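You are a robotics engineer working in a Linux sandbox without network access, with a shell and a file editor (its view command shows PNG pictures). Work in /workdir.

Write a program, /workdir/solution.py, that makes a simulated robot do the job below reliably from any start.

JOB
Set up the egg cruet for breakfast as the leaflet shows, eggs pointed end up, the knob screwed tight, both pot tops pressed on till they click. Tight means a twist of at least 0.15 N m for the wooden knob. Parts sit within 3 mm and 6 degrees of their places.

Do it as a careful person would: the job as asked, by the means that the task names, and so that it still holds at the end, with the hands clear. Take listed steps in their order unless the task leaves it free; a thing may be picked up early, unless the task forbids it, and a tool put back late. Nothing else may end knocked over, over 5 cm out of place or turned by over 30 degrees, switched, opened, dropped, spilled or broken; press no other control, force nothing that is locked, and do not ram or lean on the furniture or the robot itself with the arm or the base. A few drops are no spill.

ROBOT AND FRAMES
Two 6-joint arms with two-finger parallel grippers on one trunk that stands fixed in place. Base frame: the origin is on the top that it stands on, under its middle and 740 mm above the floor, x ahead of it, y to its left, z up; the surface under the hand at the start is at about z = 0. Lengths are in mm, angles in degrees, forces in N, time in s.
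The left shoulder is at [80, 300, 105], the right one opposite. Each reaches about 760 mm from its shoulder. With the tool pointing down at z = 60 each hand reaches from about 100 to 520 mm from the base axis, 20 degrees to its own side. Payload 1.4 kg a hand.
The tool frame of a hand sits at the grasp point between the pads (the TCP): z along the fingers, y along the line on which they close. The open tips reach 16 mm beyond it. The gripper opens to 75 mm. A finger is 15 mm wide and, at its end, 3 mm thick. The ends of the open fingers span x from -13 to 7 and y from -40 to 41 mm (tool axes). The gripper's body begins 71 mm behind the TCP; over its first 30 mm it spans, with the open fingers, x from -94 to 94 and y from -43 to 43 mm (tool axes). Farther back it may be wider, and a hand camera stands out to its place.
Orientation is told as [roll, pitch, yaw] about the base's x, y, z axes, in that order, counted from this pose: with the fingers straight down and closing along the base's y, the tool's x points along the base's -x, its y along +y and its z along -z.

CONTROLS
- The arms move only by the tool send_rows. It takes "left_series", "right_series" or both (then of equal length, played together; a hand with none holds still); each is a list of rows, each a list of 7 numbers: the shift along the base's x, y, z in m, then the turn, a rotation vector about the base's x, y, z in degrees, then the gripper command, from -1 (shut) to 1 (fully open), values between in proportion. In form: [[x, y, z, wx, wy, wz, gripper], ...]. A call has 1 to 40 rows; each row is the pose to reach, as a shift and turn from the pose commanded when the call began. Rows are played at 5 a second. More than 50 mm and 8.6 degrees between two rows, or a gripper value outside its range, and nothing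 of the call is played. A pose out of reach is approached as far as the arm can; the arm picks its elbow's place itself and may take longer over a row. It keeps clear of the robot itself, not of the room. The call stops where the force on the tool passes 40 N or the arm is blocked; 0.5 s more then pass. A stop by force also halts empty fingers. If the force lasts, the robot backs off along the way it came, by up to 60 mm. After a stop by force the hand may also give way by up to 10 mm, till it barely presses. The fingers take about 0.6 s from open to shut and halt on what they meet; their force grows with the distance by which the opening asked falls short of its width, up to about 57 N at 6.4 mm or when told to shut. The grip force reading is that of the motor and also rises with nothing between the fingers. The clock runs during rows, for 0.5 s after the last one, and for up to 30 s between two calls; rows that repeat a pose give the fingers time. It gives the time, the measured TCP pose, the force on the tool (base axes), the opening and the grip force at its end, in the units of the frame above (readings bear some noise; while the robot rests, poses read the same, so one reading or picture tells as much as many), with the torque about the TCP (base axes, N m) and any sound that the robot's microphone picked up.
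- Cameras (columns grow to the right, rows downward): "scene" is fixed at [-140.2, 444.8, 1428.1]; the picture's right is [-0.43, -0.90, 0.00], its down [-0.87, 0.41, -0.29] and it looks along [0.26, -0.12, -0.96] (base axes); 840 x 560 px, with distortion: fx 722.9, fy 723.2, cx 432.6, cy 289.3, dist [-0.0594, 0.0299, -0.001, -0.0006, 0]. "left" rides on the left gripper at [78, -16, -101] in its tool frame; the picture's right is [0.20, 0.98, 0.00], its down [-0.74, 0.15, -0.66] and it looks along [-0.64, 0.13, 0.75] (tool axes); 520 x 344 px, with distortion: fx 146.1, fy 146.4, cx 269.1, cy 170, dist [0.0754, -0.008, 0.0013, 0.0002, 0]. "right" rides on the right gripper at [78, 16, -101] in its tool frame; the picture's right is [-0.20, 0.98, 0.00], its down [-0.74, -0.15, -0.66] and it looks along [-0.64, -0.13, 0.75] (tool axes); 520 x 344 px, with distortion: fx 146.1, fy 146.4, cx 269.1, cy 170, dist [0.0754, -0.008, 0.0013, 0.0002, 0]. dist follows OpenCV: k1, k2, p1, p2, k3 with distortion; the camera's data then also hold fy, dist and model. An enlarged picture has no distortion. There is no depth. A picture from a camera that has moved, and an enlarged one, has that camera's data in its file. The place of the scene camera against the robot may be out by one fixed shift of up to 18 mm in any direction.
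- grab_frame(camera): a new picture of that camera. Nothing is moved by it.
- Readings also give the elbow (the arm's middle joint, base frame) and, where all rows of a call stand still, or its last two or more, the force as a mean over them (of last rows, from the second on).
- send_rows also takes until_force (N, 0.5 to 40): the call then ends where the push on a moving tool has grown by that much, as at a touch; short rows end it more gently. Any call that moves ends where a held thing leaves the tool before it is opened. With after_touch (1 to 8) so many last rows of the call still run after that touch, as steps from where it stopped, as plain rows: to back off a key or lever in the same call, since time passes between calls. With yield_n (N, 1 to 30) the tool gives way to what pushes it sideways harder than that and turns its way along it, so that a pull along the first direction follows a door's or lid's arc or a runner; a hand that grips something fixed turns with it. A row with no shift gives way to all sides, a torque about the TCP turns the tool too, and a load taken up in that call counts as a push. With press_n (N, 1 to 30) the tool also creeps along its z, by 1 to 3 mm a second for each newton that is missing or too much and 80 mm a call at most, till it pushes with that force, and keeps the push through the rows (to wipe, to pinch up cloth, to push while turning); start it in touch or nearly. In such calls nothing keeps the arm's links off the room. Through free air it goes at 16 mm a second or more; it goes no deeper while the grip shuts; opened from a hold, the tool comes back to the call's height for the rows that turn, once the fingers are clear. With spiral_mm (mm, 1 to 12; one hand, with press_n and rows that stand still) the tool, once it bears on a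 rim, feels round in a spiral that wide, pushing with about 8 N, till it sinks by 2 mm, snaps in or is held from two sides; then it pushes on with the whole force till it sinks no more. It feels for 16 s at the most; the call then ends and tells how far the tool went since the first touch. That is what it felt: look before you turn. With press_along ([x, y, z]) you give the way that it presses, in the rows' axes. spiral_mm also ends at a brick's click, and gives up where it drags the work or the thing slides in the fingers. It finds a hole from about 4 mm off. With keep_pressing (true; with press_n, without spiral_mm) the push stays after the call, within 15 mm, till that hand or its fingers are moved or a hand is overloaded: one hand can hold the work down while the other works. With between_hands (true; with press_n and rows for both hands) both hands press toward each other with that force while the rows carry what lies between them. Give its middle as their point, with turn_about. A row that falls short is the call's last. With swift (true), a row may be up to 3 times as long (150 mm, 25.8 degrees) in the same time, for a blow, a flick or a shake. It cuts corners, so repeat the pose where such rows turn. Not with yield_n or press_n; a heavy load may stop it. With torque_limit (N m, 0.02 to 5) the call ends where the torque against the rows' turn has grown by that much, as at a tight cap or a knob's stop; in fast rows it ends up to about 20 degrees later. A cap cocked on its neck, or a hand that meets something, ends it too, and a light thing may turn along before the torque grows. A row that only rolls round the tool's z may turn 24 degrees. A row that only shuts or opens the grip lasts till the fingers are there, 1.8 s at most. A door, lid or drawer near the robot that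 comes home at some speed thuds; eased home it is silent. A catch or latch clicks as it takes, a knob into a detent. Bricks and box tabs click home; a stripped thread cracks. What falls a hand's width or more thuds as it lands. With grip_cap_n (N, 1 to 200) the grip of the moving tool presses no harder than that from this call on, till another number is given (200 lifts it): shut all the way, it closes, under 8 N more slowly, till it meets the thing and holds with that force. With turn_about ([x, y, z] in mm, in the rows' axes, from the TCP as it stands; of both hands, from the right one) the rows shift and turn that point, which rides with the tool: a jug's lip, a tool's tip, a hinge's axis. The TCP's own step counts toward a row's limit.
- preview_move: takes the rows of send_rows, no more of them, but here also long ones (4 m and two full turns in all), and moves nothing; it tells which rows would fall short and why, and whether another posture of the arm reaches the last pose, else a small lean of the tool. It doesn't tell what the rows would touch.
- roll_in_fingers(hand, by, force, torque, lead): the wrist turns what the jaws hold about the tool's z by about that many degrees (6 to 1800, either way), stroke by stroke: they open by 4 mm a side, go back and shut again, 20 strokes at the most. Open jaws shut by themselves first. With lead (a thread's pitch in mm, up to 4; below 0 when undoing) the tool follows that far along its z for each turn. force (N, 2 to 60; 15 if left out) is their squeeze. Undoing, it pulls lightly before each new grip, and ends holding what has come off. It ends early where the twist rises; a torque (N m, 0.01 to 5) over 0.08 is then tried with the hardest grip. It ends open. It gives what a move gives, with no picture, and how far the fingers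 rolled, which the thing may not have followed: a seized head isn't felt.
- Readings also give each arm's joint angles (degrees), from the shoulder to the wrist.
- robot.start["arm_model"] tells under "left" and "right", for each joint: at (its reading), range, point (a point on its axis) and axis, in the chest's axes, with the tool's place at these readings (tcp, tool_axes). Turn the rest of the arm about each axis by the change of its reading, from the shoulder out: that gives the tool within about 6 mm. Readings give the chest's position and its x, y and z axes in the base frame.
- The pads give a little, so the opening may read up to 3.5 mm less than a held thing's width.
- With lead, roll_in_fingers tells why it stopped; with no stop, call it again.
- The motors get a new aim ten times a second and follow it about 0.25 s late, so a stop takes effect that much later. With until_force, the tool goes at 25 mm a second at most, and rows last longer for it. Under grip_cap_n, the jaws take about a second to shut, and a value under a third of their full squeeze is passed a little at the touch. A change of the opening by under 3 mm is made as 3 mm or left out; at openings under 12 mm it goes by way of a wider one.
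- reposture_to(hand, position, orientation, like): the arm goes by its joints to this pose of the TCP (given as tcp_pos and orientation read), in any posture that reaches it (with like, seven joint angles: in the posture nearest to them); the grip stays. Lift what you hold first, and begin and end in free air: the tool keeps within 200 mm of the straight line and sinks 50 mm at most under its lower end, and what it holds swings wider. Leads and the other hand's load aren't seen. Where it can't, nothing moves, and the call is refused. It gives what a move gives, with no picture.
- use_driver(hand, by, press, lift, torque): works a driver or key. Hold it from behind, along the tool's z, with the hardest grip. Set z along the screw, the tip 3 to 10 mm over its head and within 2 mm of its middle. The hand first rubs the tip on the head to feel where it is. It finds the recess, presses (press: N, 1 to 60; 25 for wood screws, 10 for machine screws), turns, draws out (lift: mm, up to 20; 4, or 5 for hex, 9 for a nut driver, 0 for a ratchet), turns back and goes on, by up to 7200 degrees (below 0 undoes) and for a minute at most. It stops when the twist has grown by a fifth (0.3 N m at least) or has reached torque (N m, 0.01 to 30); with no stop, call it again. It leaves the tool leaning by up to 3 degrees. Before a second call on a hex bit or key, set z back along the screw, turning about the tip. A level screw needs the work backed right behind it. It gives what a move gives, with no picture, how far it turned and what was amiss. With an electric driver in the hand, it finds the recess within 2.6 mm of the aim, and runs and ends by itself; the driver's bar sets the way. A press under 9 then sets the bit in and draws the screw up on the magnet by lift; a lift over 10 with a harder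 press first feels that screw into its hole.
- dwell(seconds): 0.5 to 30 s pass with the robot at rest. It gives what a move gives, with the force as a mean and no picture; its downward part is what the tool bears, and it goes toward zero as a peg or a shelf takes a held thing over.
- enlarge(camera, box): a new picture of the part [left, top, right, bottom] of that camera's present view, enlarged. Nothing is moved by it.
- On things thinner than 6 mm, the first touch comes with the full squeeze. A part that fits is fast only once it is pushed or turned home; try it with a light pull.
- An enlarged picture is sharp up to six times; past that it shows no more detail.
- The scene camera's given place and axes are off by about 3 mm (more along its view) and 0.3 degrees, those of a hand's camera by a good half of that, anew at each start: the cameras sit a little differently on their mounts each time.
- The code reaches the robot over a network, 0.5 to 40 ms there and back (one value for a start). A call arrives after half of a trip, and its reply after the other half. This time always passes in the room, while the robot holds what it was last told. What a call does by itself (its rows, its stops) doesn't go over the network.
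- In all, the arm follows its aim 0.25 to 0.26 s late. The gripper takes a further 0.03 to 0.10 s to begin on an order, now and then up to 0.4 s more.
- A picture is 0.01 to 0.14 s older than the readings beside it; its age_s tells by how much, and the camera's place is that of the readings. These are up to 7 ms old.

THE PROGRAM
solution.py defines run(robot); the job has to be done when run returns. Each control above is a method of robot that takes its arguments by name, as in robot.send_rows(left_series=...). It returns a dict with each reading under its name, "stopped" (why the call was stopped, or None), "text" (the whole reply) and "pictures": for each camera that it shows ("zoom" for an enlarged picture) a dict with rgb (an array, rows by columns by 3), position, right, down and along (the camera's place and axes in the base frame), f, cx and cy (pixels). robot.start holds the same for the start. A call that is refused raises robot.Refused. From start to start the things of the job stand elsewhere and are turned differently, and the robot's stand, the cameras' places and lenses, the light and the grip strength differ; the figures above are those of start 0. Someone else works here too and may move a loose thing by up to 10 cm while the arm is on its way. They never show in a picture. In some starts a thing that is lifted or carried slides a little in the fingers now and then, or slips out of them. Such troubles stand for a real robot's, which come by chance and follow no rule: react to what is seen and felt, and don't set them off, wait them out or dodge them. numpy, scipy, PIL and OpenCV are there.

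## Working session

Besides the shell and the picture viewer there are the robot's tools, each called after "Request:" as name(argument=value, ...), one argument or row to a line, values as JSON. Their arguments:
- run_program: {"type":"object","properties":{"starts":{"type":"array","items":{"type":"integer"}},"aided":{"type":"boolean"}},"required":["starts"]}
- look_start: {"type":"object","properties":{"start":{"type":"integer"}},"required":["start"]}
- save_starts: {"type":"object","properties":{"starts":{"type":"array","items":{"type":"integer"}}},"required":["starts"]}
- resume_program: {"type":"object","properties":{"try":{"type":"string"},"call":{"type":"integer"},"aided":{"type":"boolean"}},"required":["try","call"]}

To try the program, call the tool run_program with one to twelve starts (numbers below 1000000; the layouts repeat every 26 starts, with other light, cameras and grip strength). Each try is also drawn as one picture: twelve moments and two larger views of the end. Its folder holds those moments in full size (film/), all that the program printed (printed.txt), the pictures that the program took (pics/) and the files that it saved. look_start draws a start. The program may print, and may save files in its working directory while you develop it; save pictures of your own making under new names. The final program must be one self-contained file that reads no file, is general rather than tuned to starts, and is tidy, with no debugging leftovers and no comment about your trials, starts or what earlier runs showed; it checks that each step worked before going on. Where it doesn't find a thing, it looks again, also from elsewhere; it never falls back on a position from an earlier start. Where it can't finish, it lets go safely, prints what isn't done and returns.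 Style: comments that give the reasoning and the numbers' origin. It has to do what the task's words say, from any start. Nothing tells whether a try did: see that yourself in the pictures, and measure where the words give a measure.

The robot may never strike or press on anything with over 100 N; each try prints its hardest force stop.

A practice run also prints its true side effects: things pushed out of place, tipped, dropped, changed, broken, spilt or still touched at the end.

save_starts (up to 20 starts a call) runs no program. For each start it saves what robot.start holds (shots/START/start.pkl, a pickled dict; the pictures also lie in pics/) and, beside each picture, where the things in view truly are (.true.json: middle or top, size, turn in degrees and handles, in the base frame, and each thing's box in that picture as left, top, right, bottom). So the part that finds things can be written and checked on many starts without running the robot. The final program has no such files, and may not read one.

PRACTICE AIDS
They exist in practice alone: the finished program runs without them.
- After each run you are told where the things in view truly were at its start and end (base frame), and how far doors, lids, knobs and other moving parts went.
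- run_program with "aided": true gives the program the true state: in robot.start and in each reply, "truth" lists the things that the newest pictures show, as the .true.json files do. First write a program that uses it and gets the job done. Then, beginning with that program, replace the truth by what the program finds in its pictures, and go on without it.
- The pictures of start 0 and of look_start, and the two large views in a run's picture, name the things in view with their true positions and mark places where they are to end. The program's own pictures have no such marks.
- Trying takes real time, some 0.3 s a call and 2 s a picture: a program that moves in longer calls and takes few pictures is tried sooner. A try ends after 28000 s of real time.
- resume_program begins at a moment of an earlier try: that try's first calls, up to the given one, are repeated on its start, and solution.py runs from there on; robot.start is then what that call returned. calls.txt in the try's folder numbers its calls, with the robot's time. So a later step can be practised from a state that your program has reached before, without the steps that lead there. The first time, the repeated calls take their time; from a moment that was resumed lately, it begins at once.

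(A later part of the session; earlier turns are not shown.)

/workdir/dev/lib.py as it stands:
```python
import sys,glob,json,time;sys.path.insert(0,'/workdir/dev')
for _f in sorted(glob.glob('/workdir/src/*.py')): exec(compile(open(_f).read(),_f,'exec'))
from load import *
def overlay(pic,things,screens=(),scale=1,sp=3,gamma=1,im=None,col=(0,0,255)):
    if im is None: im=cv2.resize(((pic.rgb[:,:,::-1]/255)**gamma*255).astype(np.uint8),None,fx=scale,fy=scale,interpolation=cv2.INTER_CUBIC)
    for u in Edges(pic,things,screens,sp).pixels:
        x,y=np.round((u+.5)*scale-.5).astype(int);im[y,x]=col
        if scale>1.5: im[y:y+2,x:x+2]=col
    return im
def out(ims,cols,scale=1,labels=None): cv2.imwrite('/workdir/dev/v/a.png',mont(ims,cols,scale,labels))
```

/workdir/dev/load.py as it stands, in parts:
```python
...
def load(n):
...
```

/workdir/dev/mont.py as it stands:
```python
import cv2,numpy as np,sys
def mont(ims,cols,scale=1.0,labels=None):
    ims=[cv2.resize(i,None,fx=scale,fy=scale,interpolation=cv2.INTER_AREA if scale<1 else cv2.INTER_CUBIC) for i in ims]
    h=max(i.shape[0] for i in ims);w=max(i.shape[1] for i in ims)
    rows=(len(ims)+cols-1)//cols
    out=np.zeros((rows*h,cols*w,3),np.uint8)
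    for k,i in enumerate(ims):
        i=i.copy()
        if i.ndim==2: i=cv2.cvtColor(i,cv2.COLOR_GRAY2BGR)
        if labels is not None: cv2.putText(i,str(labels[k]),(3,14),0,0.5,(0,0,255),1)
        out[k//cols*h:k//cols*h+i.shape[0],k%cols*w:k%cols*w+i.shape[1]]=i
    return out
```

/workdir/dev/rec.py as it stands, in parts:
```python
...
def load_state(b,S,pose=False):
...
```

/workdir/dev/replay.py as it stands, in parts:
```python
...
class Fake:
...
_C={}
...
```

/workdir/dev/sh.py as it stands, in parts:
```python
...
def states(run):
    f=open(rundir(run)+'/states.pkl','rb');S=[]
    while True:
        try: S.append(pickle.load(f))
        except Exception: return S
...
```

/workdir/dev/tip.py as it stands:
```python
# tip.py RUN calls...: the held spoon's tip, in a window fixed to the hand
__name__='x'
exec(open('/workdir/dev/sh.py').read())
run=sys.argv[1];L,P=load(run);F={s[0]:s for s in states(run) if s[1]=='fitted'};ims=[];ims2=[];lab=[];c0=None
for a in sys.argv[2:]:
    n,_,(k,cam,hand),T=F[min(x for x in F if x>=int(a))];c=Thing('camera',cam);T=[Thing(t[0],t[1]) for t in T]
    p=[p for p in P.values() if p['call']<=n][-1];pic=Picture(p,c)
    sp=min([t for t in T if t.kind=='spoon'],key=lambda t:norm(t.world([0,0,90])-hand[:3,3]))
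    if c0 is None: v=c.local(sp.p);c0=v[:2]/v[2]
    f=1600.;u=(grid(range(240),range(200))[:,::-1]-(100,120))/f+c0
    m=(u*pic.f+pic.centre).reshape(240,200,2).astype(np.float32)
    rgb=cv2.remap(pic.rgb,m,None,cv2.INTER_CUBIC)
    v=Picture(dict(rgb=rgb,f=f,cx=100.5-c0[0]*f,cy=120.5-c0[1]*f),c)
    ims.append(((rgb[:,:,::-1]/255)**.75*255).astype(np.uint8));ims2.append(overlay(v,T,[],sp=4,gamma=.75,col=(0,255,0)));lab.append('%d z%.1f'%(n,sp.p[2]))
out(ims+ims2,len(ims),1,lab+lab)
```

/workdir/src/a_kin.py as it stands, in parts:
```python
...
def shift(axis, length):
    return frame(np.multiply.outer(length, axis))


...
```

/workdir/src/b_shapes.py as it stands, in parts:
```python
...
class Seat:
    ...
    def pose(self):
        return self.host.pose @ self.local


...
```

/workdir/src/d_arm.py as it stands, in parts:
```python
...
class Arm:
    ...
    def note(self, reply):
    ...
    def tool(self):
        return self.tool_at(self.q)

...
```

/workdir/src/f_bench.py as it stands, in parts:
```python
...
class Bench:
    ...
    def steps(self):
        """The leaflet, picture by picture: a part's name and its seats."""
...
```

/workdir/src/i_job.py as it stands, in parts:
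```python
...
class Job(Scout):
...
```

```bash
cd /workdir && export OMP_NUM_THREADS=1 && rm -f dev/v/a.png && python dev/tip.py 25_31 927 933 942 948 957 963; grep -n "" runs/025_start31/say.txt | awk -F'[: ]' '$2>=900 && $2<=975' | cut -c1-170 | head -120; cat dev/sh.py dev/rec.py
```

```text
755:903 look left 0.51  cam [ 1.54  1.59 -0.39 -0.12  0.03 -0.03] cup0.35/138 egg0.28/47 column0.26/209
756:903   steer [-0.27  3.17  3.01 -0.4  -0.44 -4.68]
757:906 look left 0.53  cam [ 0.24 -0.72  0.72  0.03 -0.1   0.03] egg0.34/17 column0.22/181 spoon0.34/32 spoon0.33/31
758:906   steer [ 1.43 -0.57 -0.22  0.03  0.07 -1.11]
759:909 look left 0.53  cam [ 0.21  0.2   0.14 -0.04  0.09  0.08] egg0.31/15 column0.22/179 spoon0.34/21 spoon0.30/31
760:909   steer [-0.15  0.17 -0.61  0.16  0.14 -1.01]
761:909   thing spoon 0.52 400.0 [319.78  78.28  30.  ]
762:910   shut 21.6 16.0 [-0.05  0.48 -0.8   0.08  0.15 -0.97] [0.1 0.5 0.5]
763:914 look left 0.57  cam [-0.61 -0.5  -0.08  0.05 -0.12  0.01] column0.34/61
764:914   held 0.50 0.57  [-0.63 -0.15 -0.   -0.61 -0.74 -1.1 ] 21.1
765:914   lifted 21.1 tilt 0.76 [-0.9  2.1 -1.4]
766:914 travel left 3 [-22. -11.  87.  80. -35. -79.]
767:918 look left 0.51  cam [-0.75  0.72  2.47 -0.17  0.15  0.28] base0.31/69 column0.34/32 salt0.25/19
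768:918   held 0.59 0.68  [-0.18  0.34  0.28 -1.12 -0.11 -1.36] 21.1
769:918 travel left 2 [-22.  11.  77.  81. -35. -81.]
770:921 look left 0.54  cam [1.5  0.09 0.75 0.1  0.25 0.26]
771:921   held 0.55 0.54  [-0.   -0.08 -0.22 -0.16 -0.06 -0.27] 21.1
772:921   steer [-0.69 -1.4   0.06  0.02  0.1  -0.11]
773:924 look left 0.55  cam [ 0.6   1.49  0.12  0.01 -0.02  0.08]
774:924   held 0.55 0.55  [-0.07 -0.05 -0.16  0.19 -0.11  0.36] 21.1
775:924   steer [ 0.84  2.04 -0.69 -0.1   0.27 -0.06]
776:927 look left 0.55  cam [ 0.22  0.49  0.11 -0.05  0.02  0.03]
777:927   held 0.56 0.53  [ 1.27 -0.27 -0.94  0.25  1.28  0.02] 21.1
778:927   steer [ 0.35 -0.68 -0.92 -0.04 -0.   -0.1 ]
779:928   sink 68.07 73.02 [-1.3  0.5  1.5] 
780:929   sink 61.07 72.85 [-2.2  2.1  2. ] 
781:930   sink 61.07 73.03 [ 1.5 -0.2  7. ] SHAKEN
782:933 look left 0.54  cam [-0.26 -1.15  0.12 -0.03 -0.04 -0.2 ]
783:933   held 0.51 0.57  [ 2.31 -0.23 -1.88  0.84  1.82  1.07] 21.1
784:936 look left 0.55  cam [ 0.96  0.7  -0.6   0.04  0.    0.08] salt0.26/14 silver0.32/14
785:936   held 0.50 0.55  [ 2.12 -0.16 -1.85  0.3   1.56  0.31] 21.1
786:936   steer [ 0.98 -1.03  0.73  3.13  3.23 -0.73]
787:939 look left 0.55  cam [ 0.06  0.55  0.27 -0.04  0.06 -0.03]
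788:939   held 0.54 0.56  [ 0.21 -0.13 -0.    0.05  0.25 -0.05] 21.1
789:939   steer [ 1.53  4.1  -1.45  1.07 -0.11  0.25]
790:942 look left 0.55  cam [ 0.26 -0.18  0.12  0.03 -0.11  0.03]
791:942   held 0.57 0.55  [ 0.55 -0.13 -0.33  0.33  0.69  0.27] 21.1
792:942   steer [ 0.47  0.3  -1.11  0.17 -0.1   0.61]
793:943   sink 67.88 73.15 [-2.7  0.2  0.1] 
794:944   sink 60.88 72.89 [-3.2  0.9  2.6] 
795:945   sink 60.88 73.08 [ 3.1 -1.3  7.5] SHAKEN
796:948 look left 0.56  cam [-0.18  0.25  0.26 -0.05  0.01 -0.08]
797:948   held 0.50 0.53  [ 2.31 -0.13 -1.88  0.68  1.7   0.87] 21.1
798:951 look left 0.55  cam [ 0.38 -0.18 -0.1   0.05 -0.01 -0.06]
799:951   held 0.48 0.54  [ 1.72  0.01 -1.42  0.26  1.12  0.43] 21.1
800:951   steer [ 0.99 -1.49  0.62  2.5   3.08 -0.54]
801:954 look left 0.56  cam [ 0.09 -0.46 -0.56 -0.    0.13 -0.05]
802:954   held 0.54 0.55  [-0.2  -0.05  0.22  0.03 -0.19  0.04] 21.1
803:954   steer [-0.29  1.6  -1.08  0.47  0.37 -0.08]
804:957 look left 0.55  cam [ 0.26  0.37  0.21 -0.03 -0.08  0.01]
805:957   held 0.57 0.54  [ 1.3  -0.31 -0.8  -0.32  1.22 -0.78] 21.1
806:957   steer [ 0.38  0.52  0.06  0.02 -0.1   0.43]
807:958   sink 69.05 72.98 [-2.2  0.5 -1.6] 
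808:959   sink 62.05 72.94 [2.  1.7 5. ] 
809:960   sink 62.05 72.92 [ 1.6 -0.3  6.2] SHAKEN
810:963 look left 0.55  cam [ 0.13 -0.36  0.   -0.06 -0.01 -0.02]
811:963   held 0.52 0.55  [ 2.07 -0.06 -1.76  0.47  1.76  0.5 ] 21.1
812:964 TROUBLE the spoon does not go in
813:964 MOVE spoon left 12.25 [363. 105. 103.] to [322.  79.  30.] lean 37 yaw -4 RELAY
814:964 travel left 3 [-46. -13.  87.  73.  19.  25.]
815:968 look left 0.55  cam [ 0.2   2.15  0.34 -0.33 -0.21 -0.1 ]
816:968   held 0.47 0.59  [ 1.84 -0.12 -1.71  0.71  1.54  0.58] 21.1
817:968 travel left 2 [-47.  -3.  94.  56.  21.  27.]
818:971 look left 0.57  cam [ 0.41  0.76  0.6  -0.15 -0.04 -0.02]
819:971   held 0.60 0.61  [ 0.04 -0.12 -0.15  0.47  0.13  0.45] 21.1
820:971   steer [-0.6   1.04  2.65 -0.21 -0.05 -0.69]
821:974 look left 0.57  cam [ 0.31 -0.43 -0.26  0.02 -0.03 -0.08] column0.27/116
822:974   held 0.55 0.58  [ 0.87 -0.24 -0.65  1.09  0.91  1.12] 21.1
823:974   steer [ 0.66 -0.65 -1.86  0.41  0.16 -0.69]
# sh.py RUN cols scale [w|z|r] call call ...: pictures of looks with the fitted model (w wide, z zoom, r raw zoom)
exec(open('/workdir/dev/lib.py').read())
def states(run):
    f=open(rundir(run)+'/states.pkl','rb');S=[]
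    while True:
        try: S.append(pickle.load(f))
        except Exception: return S
if __name__=='__main__':
    run=sys.argv[1];L,P=load(run);F={s[0]:s for s in states(run) if s[1]=='fitted'};ims=[];lab=[];mode='z'
    for a in sys.argv[4:]:
        if not a.isdigit(): mode=a;continue
        n,_,(k,cam,hand),T=F[min(x for x in F if x>=int(a))];c=Thing('camera',cam);T=[Thing(t[0],t[1]) for t in T]
        ps=[p for p in P.values() if p['call']<=n][-k:];p=ps[0] if mode in'wW' else ps[-1];pic=Picture(p,c)
        h=Thing('hand',hand,solids=hand_solids(p['read'][p['cam']+'_width']),margin=.5)
        ims.append(((pic.rgb[:,:,::-1]/255)**.75*255).astype(np.uint8) if mode in'rW' else overlay(pic,T,[h],sp=4,gamma=.75,col=(0,255,0)));lab.append(str(n))
    out(ims,int(sys.argv[2]),float(sys.argv[3]),lab)

import pickle as _pk, time as _time, base64 as _b64, zlib as _zl
np.set_printoptions(precision=2,suppress=True,linewidth=250)
_say=open('say.txt','w');_REC=[]
def say(*a):
    print(_REC[0]._n-1 if _REC else 0,*[round(float(x),2) if isinstance(x,(float,np.floating)) else x for x in a],file=_say,flush=True)
def _thing(t,T):
    s=t.seat
    return dict(kind=t.kind,name=t.name,pose=t.pose,doubt=t.doubt,extra={k:v for k,v in vars(t).items() if k not in('kind','name','pose','doubt','solids','parent','seat')},
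                seat=s and (T.index(s.host) if s.host in T else -1,s.local,s.depth))
def dump_state(b):
    T=b.parts
    return dict(things=[_thing(t,T) for t in T],arms=[dict({k:v for k,v in vars(a).items() if k not in('robot','reply','held','album')},held=T.index(a.held) if a.held else None) for a in b.arms],
                more={k:(('T',v.pose,v.doubt) if isinstance(v,Thing) else v) for k,v in vars(b).items() if k in KEEP})
KEEP=('eye','stand','vacated','shunned','ring_shades','tight')
def load_state(b,S,pose=False):
    b.parts=[Thing(d['kind'],d['pose'],d['doubt'],name=d['name']) for d in S['things']]
    for t,d in zip(b.parts,S['things']):
        vars(t).update(d['extra'])
        if d['seat']: t.seat=Seat(b.parts[d['seat'][0]] if d['seat'][0]>=0 else b.stand,*d['seat'][1:])
    for a,d in zip(b.arms,S['arms']):
        vars(a).update({k:v for k,v in d.items() if pose or k not in('q','width','force','torque')});a.held=None if d['held'] is None else b.parts[d['held']]
    for k,v in S['more'].items():
        if isinstance(v,tuple) and v[0]=='T': getattr(b,k).pose,getattr(b,k).doubt=v[1:]
        else: setattr(b,k,v)
class Rec:
    """development only: records calls and replies"""
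    def __init__(self, robot):
        self._r=robot; self.start=robot.start; self.Refused=robot.Refused; self._f=open('log.pkl','wb'); self._s=open('states.pkl','wb'); self._n=0; self.tag=''
        self._put('start',{},robot.start);_REC.append(self)
        if STATE:
            P={c:self.grab_frame(camera=c) for c in('scene','left','right')};self.start=dict(self.dwell(seconds=.5),pictures={c:r['pictures'][c] for c,r in P.items()})
    def _put(self,name,kw,r):
        d={k:v for k,v in r.items() if k!='pictures'}
        d['pictures']={c:{k:v for k,v in p.items() if k!='rgb'} for c,p in (r.get('pictures') or {}).items()}
        _pk.dump((self._n,name,kw,d,self.tag),self._f); self._f.flush(); self._n+=1
    def state(self,b,what,*args):
        _pk.dump((self._n-1,what,args,dump_state(b)),self._s);self._s.flush()
    def cands(self,kind,found,n):
        _pk.dump((self._n-1,'cands',(kind,n),[(t.score,t.colour,t.pose.copy()) for t in found]),self._s)
    def fitted(self,pictures,things,screens):
        _pk.dump((self._n-1,'fitted',(len(pictures),pictures[0].camera.pose,screens[0].pose),[(t.kind,t.pose,t.name,t.score,t.count) for t in things]),self._s);self._s.flush()
    def __getattr__(self,name):
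        def call(**kw):
            assert self._n<1900,'too long'
            r=getattr(self._r,name)(**kw); self._put(name,kw,r); return r
        return call
```

View /workdir/dev/v/a.png

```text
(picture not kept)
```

```bash
cd /workdir && export OMP_NUM_THREADS=1 && cat dev/lib.py dev/load.py dev/replay.py | cut -c1-220; for d in runs/025_*; do echo $d; awk '/MOVE spoon/{s=1} s&&/SHAKEN/{printf "%s(%s) ",$1,$4} END{print ""}' $d/say.txt; done
```

```text
import sys,glob,json,time;sys.path.insert(0,'/workdir/dev')
for _f in sorted(glob.glob('/workdir/src/*.py')): exec(compile(open(_f).read(),_f,'exec'))
from load import *
def overlay(pic,things,screens=(),scale=1,sp=3,gamma=1,im=None,col=(0,0,255)):
    if im is None: im=cv2.resize(((pic.rgb[:,:,::-1]/255)**gamma*255).astype(np.uint8),None,fx=scale,fy=scale,interpolation=cv2.INTER_CUBIC)
    for u in Edges(pic,things,screens,sp).pixels:
        x,y=np.round((u+.5)*scale-.5).astype(int);im[y,x]=col
        if scale>1.5: im[y:y+2,x:x+2]=col
    return im
def out(ims,cols,scale=1,labels=None): cv2.imwrite('/workdir/dev/v/a.png',mont(ims,cols,scale,labels))
import pickle,glob,cv2,numpy as np,sys,re,os
sys.path.insert(0,'/workdir/dev')
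from mont import mont
np.set_printoptions(precision=2,suppress=True,linewidth=200)
def rundir(n):
    a=str(n).split('_'); return sorted(glob.glob(f'/workdir/runs/{int(a[0]):03d}_'+('start'+a[1] if len(a)>1 else '*')))[0]
class LP(dict):
    def __missing__(s,k):
        if k=='rgb': return cv2.imread(s['file'])[:,:,::-1].copy()
        raise KeyError(k)
def load(n):
    d=rundir(n);f=open(d+'/log.pkl','rb');L=[]
    while True:
        try: L.append(pickle.load(f))
        except Exception: break
    off=0 if os.path.exists(d+'/pics/000_scene.png') else min(n for n in range(1,9000) if os.path.exists(f'{d}/pics/{n+1:03d}_scene.png') and os.path.exists(f'{d}/pics/{n+2:03d}_left.png'))
    num=lambda x:int(os.path.basename(x).split('_')[0])
    fs=iter(sorted([x for x in glob.glob(d+'/pics/*.png') if num(x)>off],key=num))
    pics={};last=L[0][3]
    for n_,name,kw,r,tag in L:
        if 'left_tcp_pos' in r: last=r
        for c,p in list(r['pictures'].items()):
            p=LP(p);r['pictures'][c]=p;p['file']=f'{d}/pics/{off:03d}_{c}.png' if name=='start' else next(fs,'')
            p['cam']=kw.get('camera',c);p['read']=last;p['tag']=tag;p['call']=n_;p['reply']=r;pics[c if name=='start' else n_]=p
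    return L,pics
__name__,_n='x',__name__
exec(open('/workdir/dev/sh.py').read());__name__=_n
_src=open('/workdir/dev/rec.py').read().replace("open('say.txt','w')","sys.stdout");exec(_src)
class Fake:
    Refused=RuntimeError
    def __init__(s,L,n): s.L,s.n,s.start=L,n,(L[0][3] if len(L[0][3]['pictures'])==3 else dict(L[4][3],pictures={c:L[k+1][3]['pictures'][c] for k,c in enumerate(('scene','left','right'))}))
    def state(s,*a): pass
    def fitted(s,p,t,sc): s.last=(p,t,sc)
    def nxt(s,**kw):
        s.n+=1;return s.L[s.n][3]
    grab_frame=enlarge=nxt
_C={}
def at(run,n,what='look'):
    if run not in _C: _C[run]=load(run)[0],states(run)
    L,S=_C[run];s=[x for x in S if x[1]==what and x[0]<n][-1];job=Job(Fake(L,s[0]));load_state(job,s[3],True);return job,s[2]
def relook(run,n,pert=None):
    job,(h,details)=at(run,n);arm=job.arms[h=='right']
    if pert is not None: arm.rest=moved(arm.tool,np.array(pert,float))@inv(arm.tool)@arm.rest
    job.look(arm,*details);return job,arm
runs/025_start28
909(72.94) 1062(72.35) 
runs/025_start29
1075(72.6) 
runs/025_start30

runs/025_start31
930(73.03) 945(73.08) 960(72.92) 
runs/025_start32
914(57.57) 915(40.68) 916(37.88) 917(34.49) 918(31.68) 919(28.08) 920(25.37) 921(22.96) 922(19.86) 923(16.79) 924(12.79) 925(9.58) 926(5.62) 927(4.32) 
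runs/025_start33
908(45.67) 909(35.29) 910(30.99) 911(23.84) 912(18.95) 913(10.91) 914(-1.41) 1002(72.54) 1324(71.44) 1341(71.62) 
runs/025_start35

runs/025_start36
919(71.83) 941(72.1) 957(72.28) 977(72.23) 996(71.94) 1138(71.83) 1198(71.88) 
runs/025_start51

runs/025_start53
993(71.72) 1013(72.1) 1037(65.7) 1077(62.35) 1097(66.15) 1098(65.97) 1118(57.77) 1119(57.0) 1156(38.33) 1157(37.16) 1177(67.02) 1178(66.02) 
```

```bash
cd /workdir && export OMP_NUM_THREADS=1 && cat > dev/t29.py <<'EOF'
# spoon insertions: tip offset (slot frame) at hover and after first steps
exec(open('/workdir/dev/replay.py').read())
for run in sys.argv[1:]:
    L,P=load(run);S=states(run);_C[run]=L,S
    for s in S:
        if s[1]=='bring' and s[2]==('hovering',):
            job=Job(Fake(L,s[0]));load_state(job,s[3],True);arm=[a for a in job.arms if a.held][0]
            if arm.held.kind!='spoon': continue
            sp=arm.tool@arm.in_hand;seat=min(dict(job.steps())['spoon'],key=lambda x:norm(x.pose[:2,3]-sp[:2,3]))
            M=inv(seat.pose@shift(Z,72.));cam=(M@arm.tool@arm.mount)[:3,3];row=[(M@sp)[:3,3]]
            for k in (1,2):
                if L[s[0]+k][1]=='send_rows':
                    arm.note(dict(L[s[0]+k][3],stopped=None,heard=None));row.append((M@arm.tool@arm.in_hand)[:3,3])
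            print(run,s[0],arm.hand[0],'cam',cam.round(),*[r.round(1) for r in row],'MISS' if row[-1][2]>-2 else '')
EOF
python dev/t29.py 25_28 25_29 25_30 25_31 25_32 25_33 25_35 25_36 25_53; rm -f dev/v/a.png; python dev/tip.py 25_36 915 922 937 944 953 960
```

```text
25_28 853 r cam [-128.   10.  129.] [-1.1 -0.1  4.2] [-0.5 -0.6  0.3] [ 0.4  0.7 -5.9] 
25_28 906 l cam [106.   6. 175.] [ 1.2 -0.5  3.6] [0.5 0.9 1.1] [0.4 1.  1.1] MISS
25_28 927 l cam [115.   7. 169.] [-0.1 -0.5  6.4] [-0.2  0.9  0. ] [ 0.4  0.1 -8.5] 
25_28 970 l cam [-132.   -9.   84.] [-0.5 -1.1  2.3] [ 1.3  0.3 -2.9] [ -1.1   1.3 -10. ] 
25_28 1012 r cam [-132.    8.   99.] [-0.4 -0.6  3.8] [0.2 0.8 0.3] [ 0.5  1.4 -5.9] 
25_28 1058 r cam [-125.   10.  129.] [ 0.6 -0.2  3.2] [ 0.9 -0.5  0.7] [2.6 0.2 0.9] MISS
25_28 1074 r cam [-130.   15.  127.] [-0.7 -0.5  2.6] [-0.4 -0.1  0.1] [-0.1 -0.6 -7.8] 
25_29 992 r cam [ 21. 131. 132.] [0.2 0.4 4.8] [ 0.3  0.7 -3.5] [ -0.4  -0.3 -10.6] 
25_29 1032 r cam [-114.   18.  165.] [-0.   0.6  3.3] [ 0.1  1.  -2.1] [ -0.3   0.6 -10.9] 
25_29 1071 l cam [-125.  -12.  133.] [0.2 0.7 4.5] [1.1 0.  1.5] [ 1.4 -0.   1. ] MISS
25_29 1087 l cam [-130.  -17.  129.] [0.  0.2 3.7] [-0.4 -1.1 -3.6] [  0.1  -0.5 -10.1] 
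25_29 1135 r cam [-116.   23.  162.] [ 0.5 -0.7  3.3] [ 0.5  0.9 -2.4] [ 0.5  1.  -9.7] 
25_29 1182 r cam [-113.   17.  167.] [-1.  -0.6  3.8] [ 0.6  0.3 -3.6] [ -0.3   0.1 -11.3] 
25_30 858 r cam [-119.    7.  156.] [-0.2  0.3  4.9] [ 0.3  0.4 -1.3] [-0.2 -0.3 -8.6] 
25_30 920 l cam [-133.  -12.  109.] [-0.7  0.2  2.9] [ 0.4 -1.  -3.7] [ 0.2 -0.6 -9.7] 
25_30 970 r cam [  7. 130.  91.] [ 0.6 -0.3  4.4] [-0.4  0.6 -3.4] [  0.3   0.3 -11.6] 
25_30 1010 r cam [-125.   14.  143.] [-0.3 -0.1  4.7] [ 0.3 -0.7 -1.6] [-0.  -0.3 -8.4] 
25_30 1054 r cam [-120.    8.  143.] [-0.2 -0.3  3.3] [-0.8 -0.2 -4.1] [ -2.2   0.9 -11.6] 
25_31 798 r cam [-123.   13.  147.] [-0.9  0.3  5.4] [-0.1 -1.2 -0.9] [-1.  -0.4 -8.1] 
25_31 847 l cam [118.   9. 167.] [-0.1  1.   5.2] [-0.2  0.4 -0.5] [ 0.2  0.3 -7.1] 
25_31 887 r cam [-135.    7.  101.] [-0.8 -0.1  3.6] [-0.4 -1.1 -2.7] [ 0.3 -0.3 -7.3] 
25_31 927 l cam [-129.  -16.  130.] [0.5 0.1 3.1] [0.7 0.  1. ] [0.9 0.1 0.8] MISS
25_31 942 l cam [-130.  -19.  126.] [-0.5  0.1  2.9] [ 0.7 -0.1  1.1] [ 1.2 -0.1  0.9] MISS
25_31 957 l cam [-131.  -18.  124.] [-0.7 -0.   4. ] [0.6 0.3 1. ] [1.4 0.1 0.9] MISS
25_31 980 l cam [-128.  -13.  125.] [-0.2 -0.   4.2] [ 0.8 -0.7  0.4] [ 0.9 -0.2 -7. ] 
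25_31 1022 r cam [-133.   10.   98.] [-0.6  0.4  3.4] [-0.7  0.1 -5. ] [ -0.7   0.4 -11.6] 
25_31 1070 r cam [-138.    5.  101.] [ 1.1 -0.1  4.1] [0.  0.8 0.8] [-0.1  0.4 -6.2] 
25_31 1113 l cam [-117.  -27.  159.] [-0.1 -0.   3. ] [ 0.2  0.2 -2. ] [ 0.4 -0.6 -8.5] 
25_31 1157 r cam [-135.    4.  112.] [-0.5 -0.8  3.8] [ 0.1  0.9 -0.3] [ 0.1  0.8 -5.2] 
25_32 820 r cam [-120.   15.  158.] [-0.2 -0.1  3.1] [-0.5 -0.4 -1.8] [-0.7 -0.6 -9.7] 
25_32 865 l cam [100.  12. 177.] [0.2 0.4 3.3] [ 0.8  0.3 -3.3] [ 0.6 -0.3 -7.9] 
25_32 910 r cam [  1. 138.  90.] [-0.7  0.8  3.4] [-0.9 -1.1  3.1] [-1.  -2.8  2.7] MISS
25_32 1003 r cam [-120.   17.  159.] [-0.4 -0.1  3.2] [ 0.2 -0.6  0.3] [-0.2 -0.3 -5.9] 
25_32 1045 l cam [ 95.   4. 182.] [-0.3  0.1  3.5] [ 0.1  0.4 -1.8] [ 0.1  0.2 -9.7] 
25_32 1093 r cam [  -8. -134.   96.] [0.3 0.5 4.8] [-0.5  1.  -1.8] [-0.1  0.3 -8.8] 
25_32 1131 r cam [-127.    1.  150.] [-0.1 -0.6  4.7] [ 0.9  0.6 -0.2] [ 0.6  0.5 -7.2] 
25_33 904 r cam [-124.   11.  152.] [-0.8  0.4  4.9] [ 3.1 -1.5  1.5] [18.4 -8.8  3. ] MISS
25_33 997 r cam [134. -14. 115.] [ 0.1 -0.9  3.3] [-2.8 -0.7  1.3] [-5.8 -0.2  0.3] MISS
25_33 1047 r cam [136. -19. 105.] [ 0.4 -1.2  1.5] [-0.3 -1.6 -0.2] [-0.5 -1.  -0.3] MISS
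25_33 1101 l cam [-112.  -19.  167.] [-0.5 -0.2  5.3] [-0.3 -0.4 -2.6] [-0.5 -0.4 -9.2] 
25_33 1155 l cam [  17. -132.  109.] [-0.7 -0.2  5.4] [ 0.5 -0.3 -1.7] [ 0.4 -1.1 -9.9] 
25_33 1208 r cam [-131.   11.   89.] [-0.1  0.2  3.6] [0.1 1.4 0. ] [ 1.7  1.1 -0.3] MISS
25_33 1275 r cam [  3. 133.  85.] [-0.7 -0.3  2.6] [ 0.1 -0.2 -5.4] [  1.   -0.6 -12.6] 
25_33 1319 r cam [-130.   16.   87.] [0.9 0.6 2.6] [ 2.7 -0.4  0.7] [ 6.2 -2.2  0.3] MISS
25_33 1336 r cam [-130.    8.   81.] [-0.2 -0.6  2.6] [ 3.7 -1.6  1.3] [ 6.2 -2.4  0.7] MISS
25_33 1353 r cam [-130.    8.   76.] [-0.5  0.5  2.3] [-1.9  0.5 -3.5] [-1.6  0.4 -8.4] 
25_35 876 r cam [-134.   17.   97.] [-0.3  0.   6.4] [ 0.6 -0.6  1.3] [ 1.6 -0.8 -0.7] MISS
25_35 924 l cam [110.  10. 176.] [ 1.2 -0.5  3.3] [ 0.6 -0.1 -2.7] [-0.2  0.6 -8.5] 
25_35 961 l cam [-127.  -24.  130.] [0.4 0.2 5.1] [ 0.1  0.5 -0.5] [-0.3 -0.  -9.5] 
25_35 1017 r cam [-134.   17.  108.] [-0.6 -0.4  5.3] [ 0.4 -0.7  3.7] [ 0.7 -0.3 -2.5] 
25_35 1067 l cam [-130.  -15.  113.] [-0.1 -0.1  4.4] [-0.   0.1 -1.5] [-0.6  0.1 -9.3] 
25_36 915 r cam [-124.   13.  136.] [-0.8 -0.2  3.7] [ 2.7 -1.1  1.1] [ 3.1 -1.5  0.3] MISS
25_36 937 r cam [-126.   12.  131.] [0.6 0.4 4.7] [ 0.5 -0.5  1. ] [ 0.9 -0.1 -0. ] MISS
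25_36 953 r cam [-125.   13.  131.] [0.1 0.4 4.8] [ 0.9 -0.1  1.3] [1.5 0.3 0.6] MISS
25_36 973 r cam [-123.   10.  131.] [-0.3  0.3  4.6] [ 1.6 -0.6  0.6] [ 1.6 -0.4  0.3] MISS
25_36 992 r cam [-124.    9.  126.] [-0.3  0.6  4.9] [ 1.1 -0.8  0.6] [ 2.9 -1.1  0.3] MISS
25_36 1008 r cam [-126.    9.  122.] [ 0.3 -0.5  5.2] [-0.3 -0.1 -3. ] [-0.3  0.3 -9.5] 
25_36 1051 l cam [111.   4. 175.] [-0.2 -0.3  3.9] [ 0.1  0.4 -1. ] [ 0.3 -0.  -5.7] 
25_36 1094 l cam [-134.  -19.   83.] [0.5 0.1 4.3] [-0.5  0.5 -1.4] [-0.6  0.1 -9.2] 
25_36 1134 r cam [-127.   10.   93.] [ 0.4 -0.5  3. ] [ 2.  -1.9  0.7] [ 5.8 -3.   0.1] MISS
25_36 1150 r cam [-128.   11.   87.] [-0.3  0.3  4.2] [-0.4  1.1 -0.8] [ 0.2  0.8 -6.6] 
25_36 1194 r cam [-128.    5.  103.] [0.6 0.1 4.5] [1.2 0.6 1.3] [ 1.4  1.1 -0.4] MISS
25_36 1216 r cam [-127.    8.  100.] [0.3 0.8 3.8] [0.6 1.  1.6] [ 0.  -0.7 -6.5] 
25_53 907 l cam [128.  22. 129.] [0.2 0.1 4.8] [-0.3  0.2 -1.2] [-0.   0.4 -9.6] 
25_53 946 l cam [-99. -41. 177.] [-0.5 -0.6  5.1] [-0.2 -0.1 -1.2] [ 0.2  0.9 -7.1] 
25_53 988 r cam [-138.   -3.   96.] [-0.2 -0.3  2.9] [ 1.2 -0.8  0.6] [ 2.1 -1.1 -0.4] MISS
25_53 1008 r cam [-138.   -8.   92.] [-0.4 -0.   3.2] [ 0.5 -1.7  0.6] [ 2.6 -2.1 -0. ] MISS
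25_53 1031 r cam [-137.   -9.   90.] [ 0.3 -0.7  6.1] [ 0.3 -0.3  0.4] [ 1.1 -0.  -0.4] MISS
25_53 1070 r cam [-134.   -8.   83.] [ 0.4 -0.2  1.3] [ 0.5 -0.1 -0.1] [ 0.9  0.3 -0.4] MISS
25_53 1092 r cam [-134.  -12.   86.] [-1.  -0.2  4.9] [0.8 0.1 1.7] [0.9 0.5 0.2] MISS
25_53 1110 r cam [-134.   -9.   85.] [0.2 0.1 5.6] [-0.2  0.5  3.4] [-0.2 -0.6 -2.4] 
25_53 1144 r cam [-134.   -9.   84.] [-0.6 -0.3  3.3] [-0.1 -0.5  1.6] [ 0.1  0.2 -3.3] 
25_53 1172 r cam [-134.  -12.   84.] [-0.1  0.2  4.9] [ 0.8 -0.8  1.4] [ 1.3 -0.7 -0.7] MISS
25_53 1199 r cam [-133.  -12.   70.] [ 0.3 -0.2  4.8] [ 0.  -0.1  0.5] [-0.3  0.7 -4.5] 
25_53 1246 l cam [109.  14. 174.] [ 0.2 -0.1  4.9] [0.4 0.2 0.6] [ 0.3  0.6 -8. ] 
25_53 1293 l cam [ -5. 132. 101.] [0.2 0.1 3.2] [ 0.4  0.1 -4. ] [  0.6   0.5 -11.9] 
25_53 1330 l cam [-130.  -13.   88.] [-0.6 -0.1  2.4] [-0.5  0.1 -3.6] [ -0.6  -0.3 -10.8] 
```

View /workdir/dev/v/a.png

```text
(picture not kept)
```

```bash
cd /workdir && export OMP_NUM_THREADS=1 && cat dev/cmd.py; python dev/cmd.py 25_33 895 916 | cut -c1-200; awk '$1>=880 && $1<=925' runs/025_start33/say.txt | cut -c1-150
```

```text
# commanded joint angles, rebuilt from a log
exec(open('/workdir/dev/lib.py').read())
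def tool_of(r,h): return inv(frame((60.,300*SIDE[h],0)))@frame(r[h+'_tcp_pos'],Rotation.from_euler('xyz',r[h+'_orientation'],degrees=True).as_matrix())@FINGERS_DOWN
def commands(run):
    L,P=load(run);O=[]
    for h in SIDE:
        cmd=tool_of(L[0][3],h);last=cmd
        for n,name,kw,r,tag in L:
            if h+'_tcp_pos' not in r: continue
            now=tool_of(r,h)
            if name=='send_rows' and h+'_series' in kw:
                rows=np.array(kw[h+'_series']);new=moved(cmd,np.r_[rows[-1,:3]*1000,rows[-1,3:6]])
                if r['stopped']: new=now
                O.append(dict(h=h,n=n,rows=rows,c0=cmd,c1=new,m0=last,m1=now,m2=now,stop=r['stopped'],text=r['text'],F=r[h+'_force'],t=r['t']));cmd=new
            elif O and O[-1]['n']==n-1 and O[-1]['h']==h: O[-1]['m2']=now
            last=now
    return O
if __name__=='__main__':
    np.set_printoptions(precision=2,suppress=True,linewidth=250,floatmode='fixed',sign=' ')
    for o in commands(sys.argv[1]):
        if int(sys.argv[2])<=o['n']<=int(sys.argv[3]):
            c0,c1,m0,m1=(joints_for(o[k]) for k in('c0','c1','m0','m1'))
            print(o['n'],len(o['rows']),'step',c1-c0,'got',m1-m0,'lag',c1-m1)
896 9 step [-0.52 -0.48  0.59 -1.20 -0.15 -0.37] got [-0.61 -0.72  1.64 -1.90  0.03 -0.44] lag [-0.96  2.63 -7.90  3.83  1.80  0.72]
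899 9 step [ 0.02  0.40 -1.38  0.92 -0.20 -0.01] got [-0.03  0.83 -1.63  1.10 -0.08  0.08] lag [-0.91  2.19 -7.65  3.65  1.67  0.63]
902 9 step [ 0.01 -0.33  0.06 -0.12  0.05  0.04] got [ 0.15 -1.32  1.40 -0.74 -0.06  0.06] lag [-1.05  3.19 -8.98  4.27  1.78  0.60]
905 4 step [ 0.05  4.55 -7.09  3.90 -0.07 -0.06] got [-0.04  2.26 -3.15  1.19 -0.00 -0.23] lag [ -0.97   5.47 -12.93   6.98   1.71   0.77]
906 4 step [ 0.04  4.44 -6.95  3.91 -0.03  0.01] got [-0.08  2.80 -4.70 -0.10  0.10  0.11] lag [ -0.85   7.12 -15.18  11.00   1.59   0.67]
907 4 step [ 0.04  1.08  0.00  0.32 -0.03  0.01] got [ 0.15  4.49 -5.55 -2.56 -0.15 -0.12] lag [-0.97  3.71 -9.64 13.87  1.72  0.81]
908 19 step [  1.05  -2.55  12.48 -14.58  -2.20  -0.63] got [ 0.08  1.16  2.85 -0.71 -0.49  0.18] lag [ 0.00  0.00  0.00  0.00  0.00  0.00]
909 7 step [ 0.05 -4.90 13.43 -8.55 -0.03 -0.05] got [ 0.01 -5.20 12.11 -7.01 -0.29 -0.03] lag [ 0.04  0.30  1.32 -1.53  0.27 -0.02]
910 7 step [ 0.05 -2.34  8.34 -6.01 -0.03 -0.05] got [-0.29 -4.21  9.12 -7.07 -0.35  0.03] lag [ 0.38  2.17  0.54 -0.47  0.59 -0.10]
911 2 step [ 0.01 -0.36  1.56 -1.19 -0.01 -0.01] got [-0.06 -0.64  2.73 -2.05 -0.56 -0.02] lag [ 0.46  2.45 -0.64  0.39  1.14 -0.09]
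912 2 step [ 0.01 -0.32  1.48 -1.16 -0.01 -0.01] got [-0.04  0.06  0.89 -0.58 -0.16  0.05] lag [ 0.51  2.07 -0.05 -0.19  1.30 -0.15]
913 2 step [ 0.01 -0.29  1.41 -1.13 -0.01 -0.01] got [-0.06  0.18  1.37 -1.02 -0.36  0.02] lag [ 0.58  1.60 -0.01 -0.30  1.65 -0.18]
914 6 step [ 0.04 -0.68  4.00 -3.32 -0.02 -0.03] got [-0.18 -0.59  3.66 -2.64 -0.32  0.01] lag [ 0.80  1.51  0.32 -0.98  1.95 -0.23]
915 2 step [ 0.00  0.00  0.00  0.00  0.00  0.00] got [-0.60  0.11 -0.01 -0.59  0.14  0.12] lag [ 1.41  1.40  0.34 -0.39  1.81 -0.35]
916 7 step [ -0.11   3.11 -13.89  10.79   0.05   0.10] got [  0.36   3.85 -13.55   9.54   0.87   0.30] lag [ 0.94  0.66 -0.00  0.86  1.00 -0.55]
880 look right 0.53  cam [ 0.62 -1.07 -0.42  0.03  0.   -0.19]
880   steer [-0.52 -0.92 -3.55 -0.11  0.14 -0.42]
883 look right 0.52  cam [ 0.18  0.67  0.6  -0.01 -0.08  0.3 ]
883   steer [ 0.16  0.89  2.29  0.09 -0.13  0.04]
883   thing spoon 0.59 200.0 [ 426.83 -246.38    8.  ]
884   shut 21.2 16.5 [ 0.18  0.98  2.94  0.07 -0.23  0.05] [-0.3 -0.6 -0.5]
888 look right 0.55  cam [-0.38 -1.63 -0.82  0.22 -0.12  0.29]
888   held 0.27 0.77  [ 0.76 -1.24 -1.67  2.12  0.23  0.99] 20.9
888   lifted 20.9 tilt 1.35 [-1.6 -0.2 -0.4]
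888 travel right 3 [51. 33. 42. 71. 13. 17.]
892 look right 0.52  cam [ 1.6  -4.74 -1.49 -0.45 -0.36  0.05]
892   held 0.56 0.64  [ 0.16  0.38 -0.42 -0.17 -0.01  0.15] 20.9
892   steer [ 4.   -4.84  1.74 -0.17 -0.86 -1.09]
895 look right 0.53  cam [-2.04  0.5  -1.5  -0.09  0.24  0.21] silver0.33/16
895   held 0.53 0.56  [ 0.43  0.28 -0.56 -0.27  0.14 -0.21] 20.9
895   steer [-6.46 -0.96 -2.45 -0.79  0.62  0.88]
898 look right 0.53  cam [-0.4   0.71  0.28  0.03 -0.04  0.06] column0.35/105 silver0.34/18 nest0.26/20 nest0.24/17
898   held 0.52 0.57  [ 0.21  0.38 -0.32 -0.24  0.07 -0.06] 20.9
898   steer [-0.05  0.94 -2.37  0.07  0.18  0.08]
901 look right 0.53  cam [-0.35 -0.39 -0.4  -0.1  -0.04 -0.07] nest0.32/18 nest0.26/14
901   held 0.50 0.55  [ 0.07  0.49 -0.43 -0.54 -0.08 -0.55] 20.9
901   steer [-0.01 -0.46 -2.44 -0.32  0.23 -0.07]
904 look right 0.53  cam [ 1.23  0.13 -0.78 -0.03  0.16 -0.04] silver0.33/20 nest0.34/20 nest0.29/23
904   held 0.48 0.57  [ 1.11  0.61 -0.53 -0.52  0.89 -0.24] 20.9
904   steer [-0.49 -0.59  0.94  0.13 -0.1   0.07]
905   sink 69.94 73.48 [-0.1  0.4  0.9] 
906   sink 62.94 74.97 [-0.2 -0.4 -1.9] 
907   sink 55.94 70.19 [-6.1 -7.3 -9.1] 
908   !! right stopped in row 9 (right hand): the force on the tool passed its limit at 40 N (the readings are from after the stop); the commanded pos
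908   sink 55.94 45.67 [3.9 3.7 0.5] SHAKEN
909   sink 37.94 35.29 [7.5 8.1 5.5] SHAKEN
910   sink 19.94 30.99 [1.4 0.9 5.8] SHAKEN
911   sink 15.94 23.84 [2.  0.3 3.2] SHAKEN
912   sink 11.94 18.95 [ 0.7 -1.   2.5] SHAKEN
913   sink 7.94 10.91 [ 2.4 -0.2  2.1] SHAKEN
914   sink -4.47 -1.41 [6.7 5.4 5.5] SHAKEN
918 look right 0.46  cam [ 3.08 -0.47  0.78 -0.4   0.22 -0.38] knob0.34/57 spoon0.20/428 nest0.20/29 nest0.31/22 nest0.29/14
919   second look spoon 0.19 415.0 [ 0.12 -0.09 -0.   -0.   -0.   -0.12]
919   PLACED spoon 0.27 262.0 [ 4.08 17.47 -3.51] 7.04 1.86
919 TROUBLE the spoon does not sit right
920 MOVE spoon left 21.94 [350.  80.  27.] to [394.  93.  30.] lean 15 yaw 180 
920 travel right 3 [-55. -14.  96.  73.  -0.   0.]
922 travel left 3 [-29.  20.  71.  82. -23. -76.]
```

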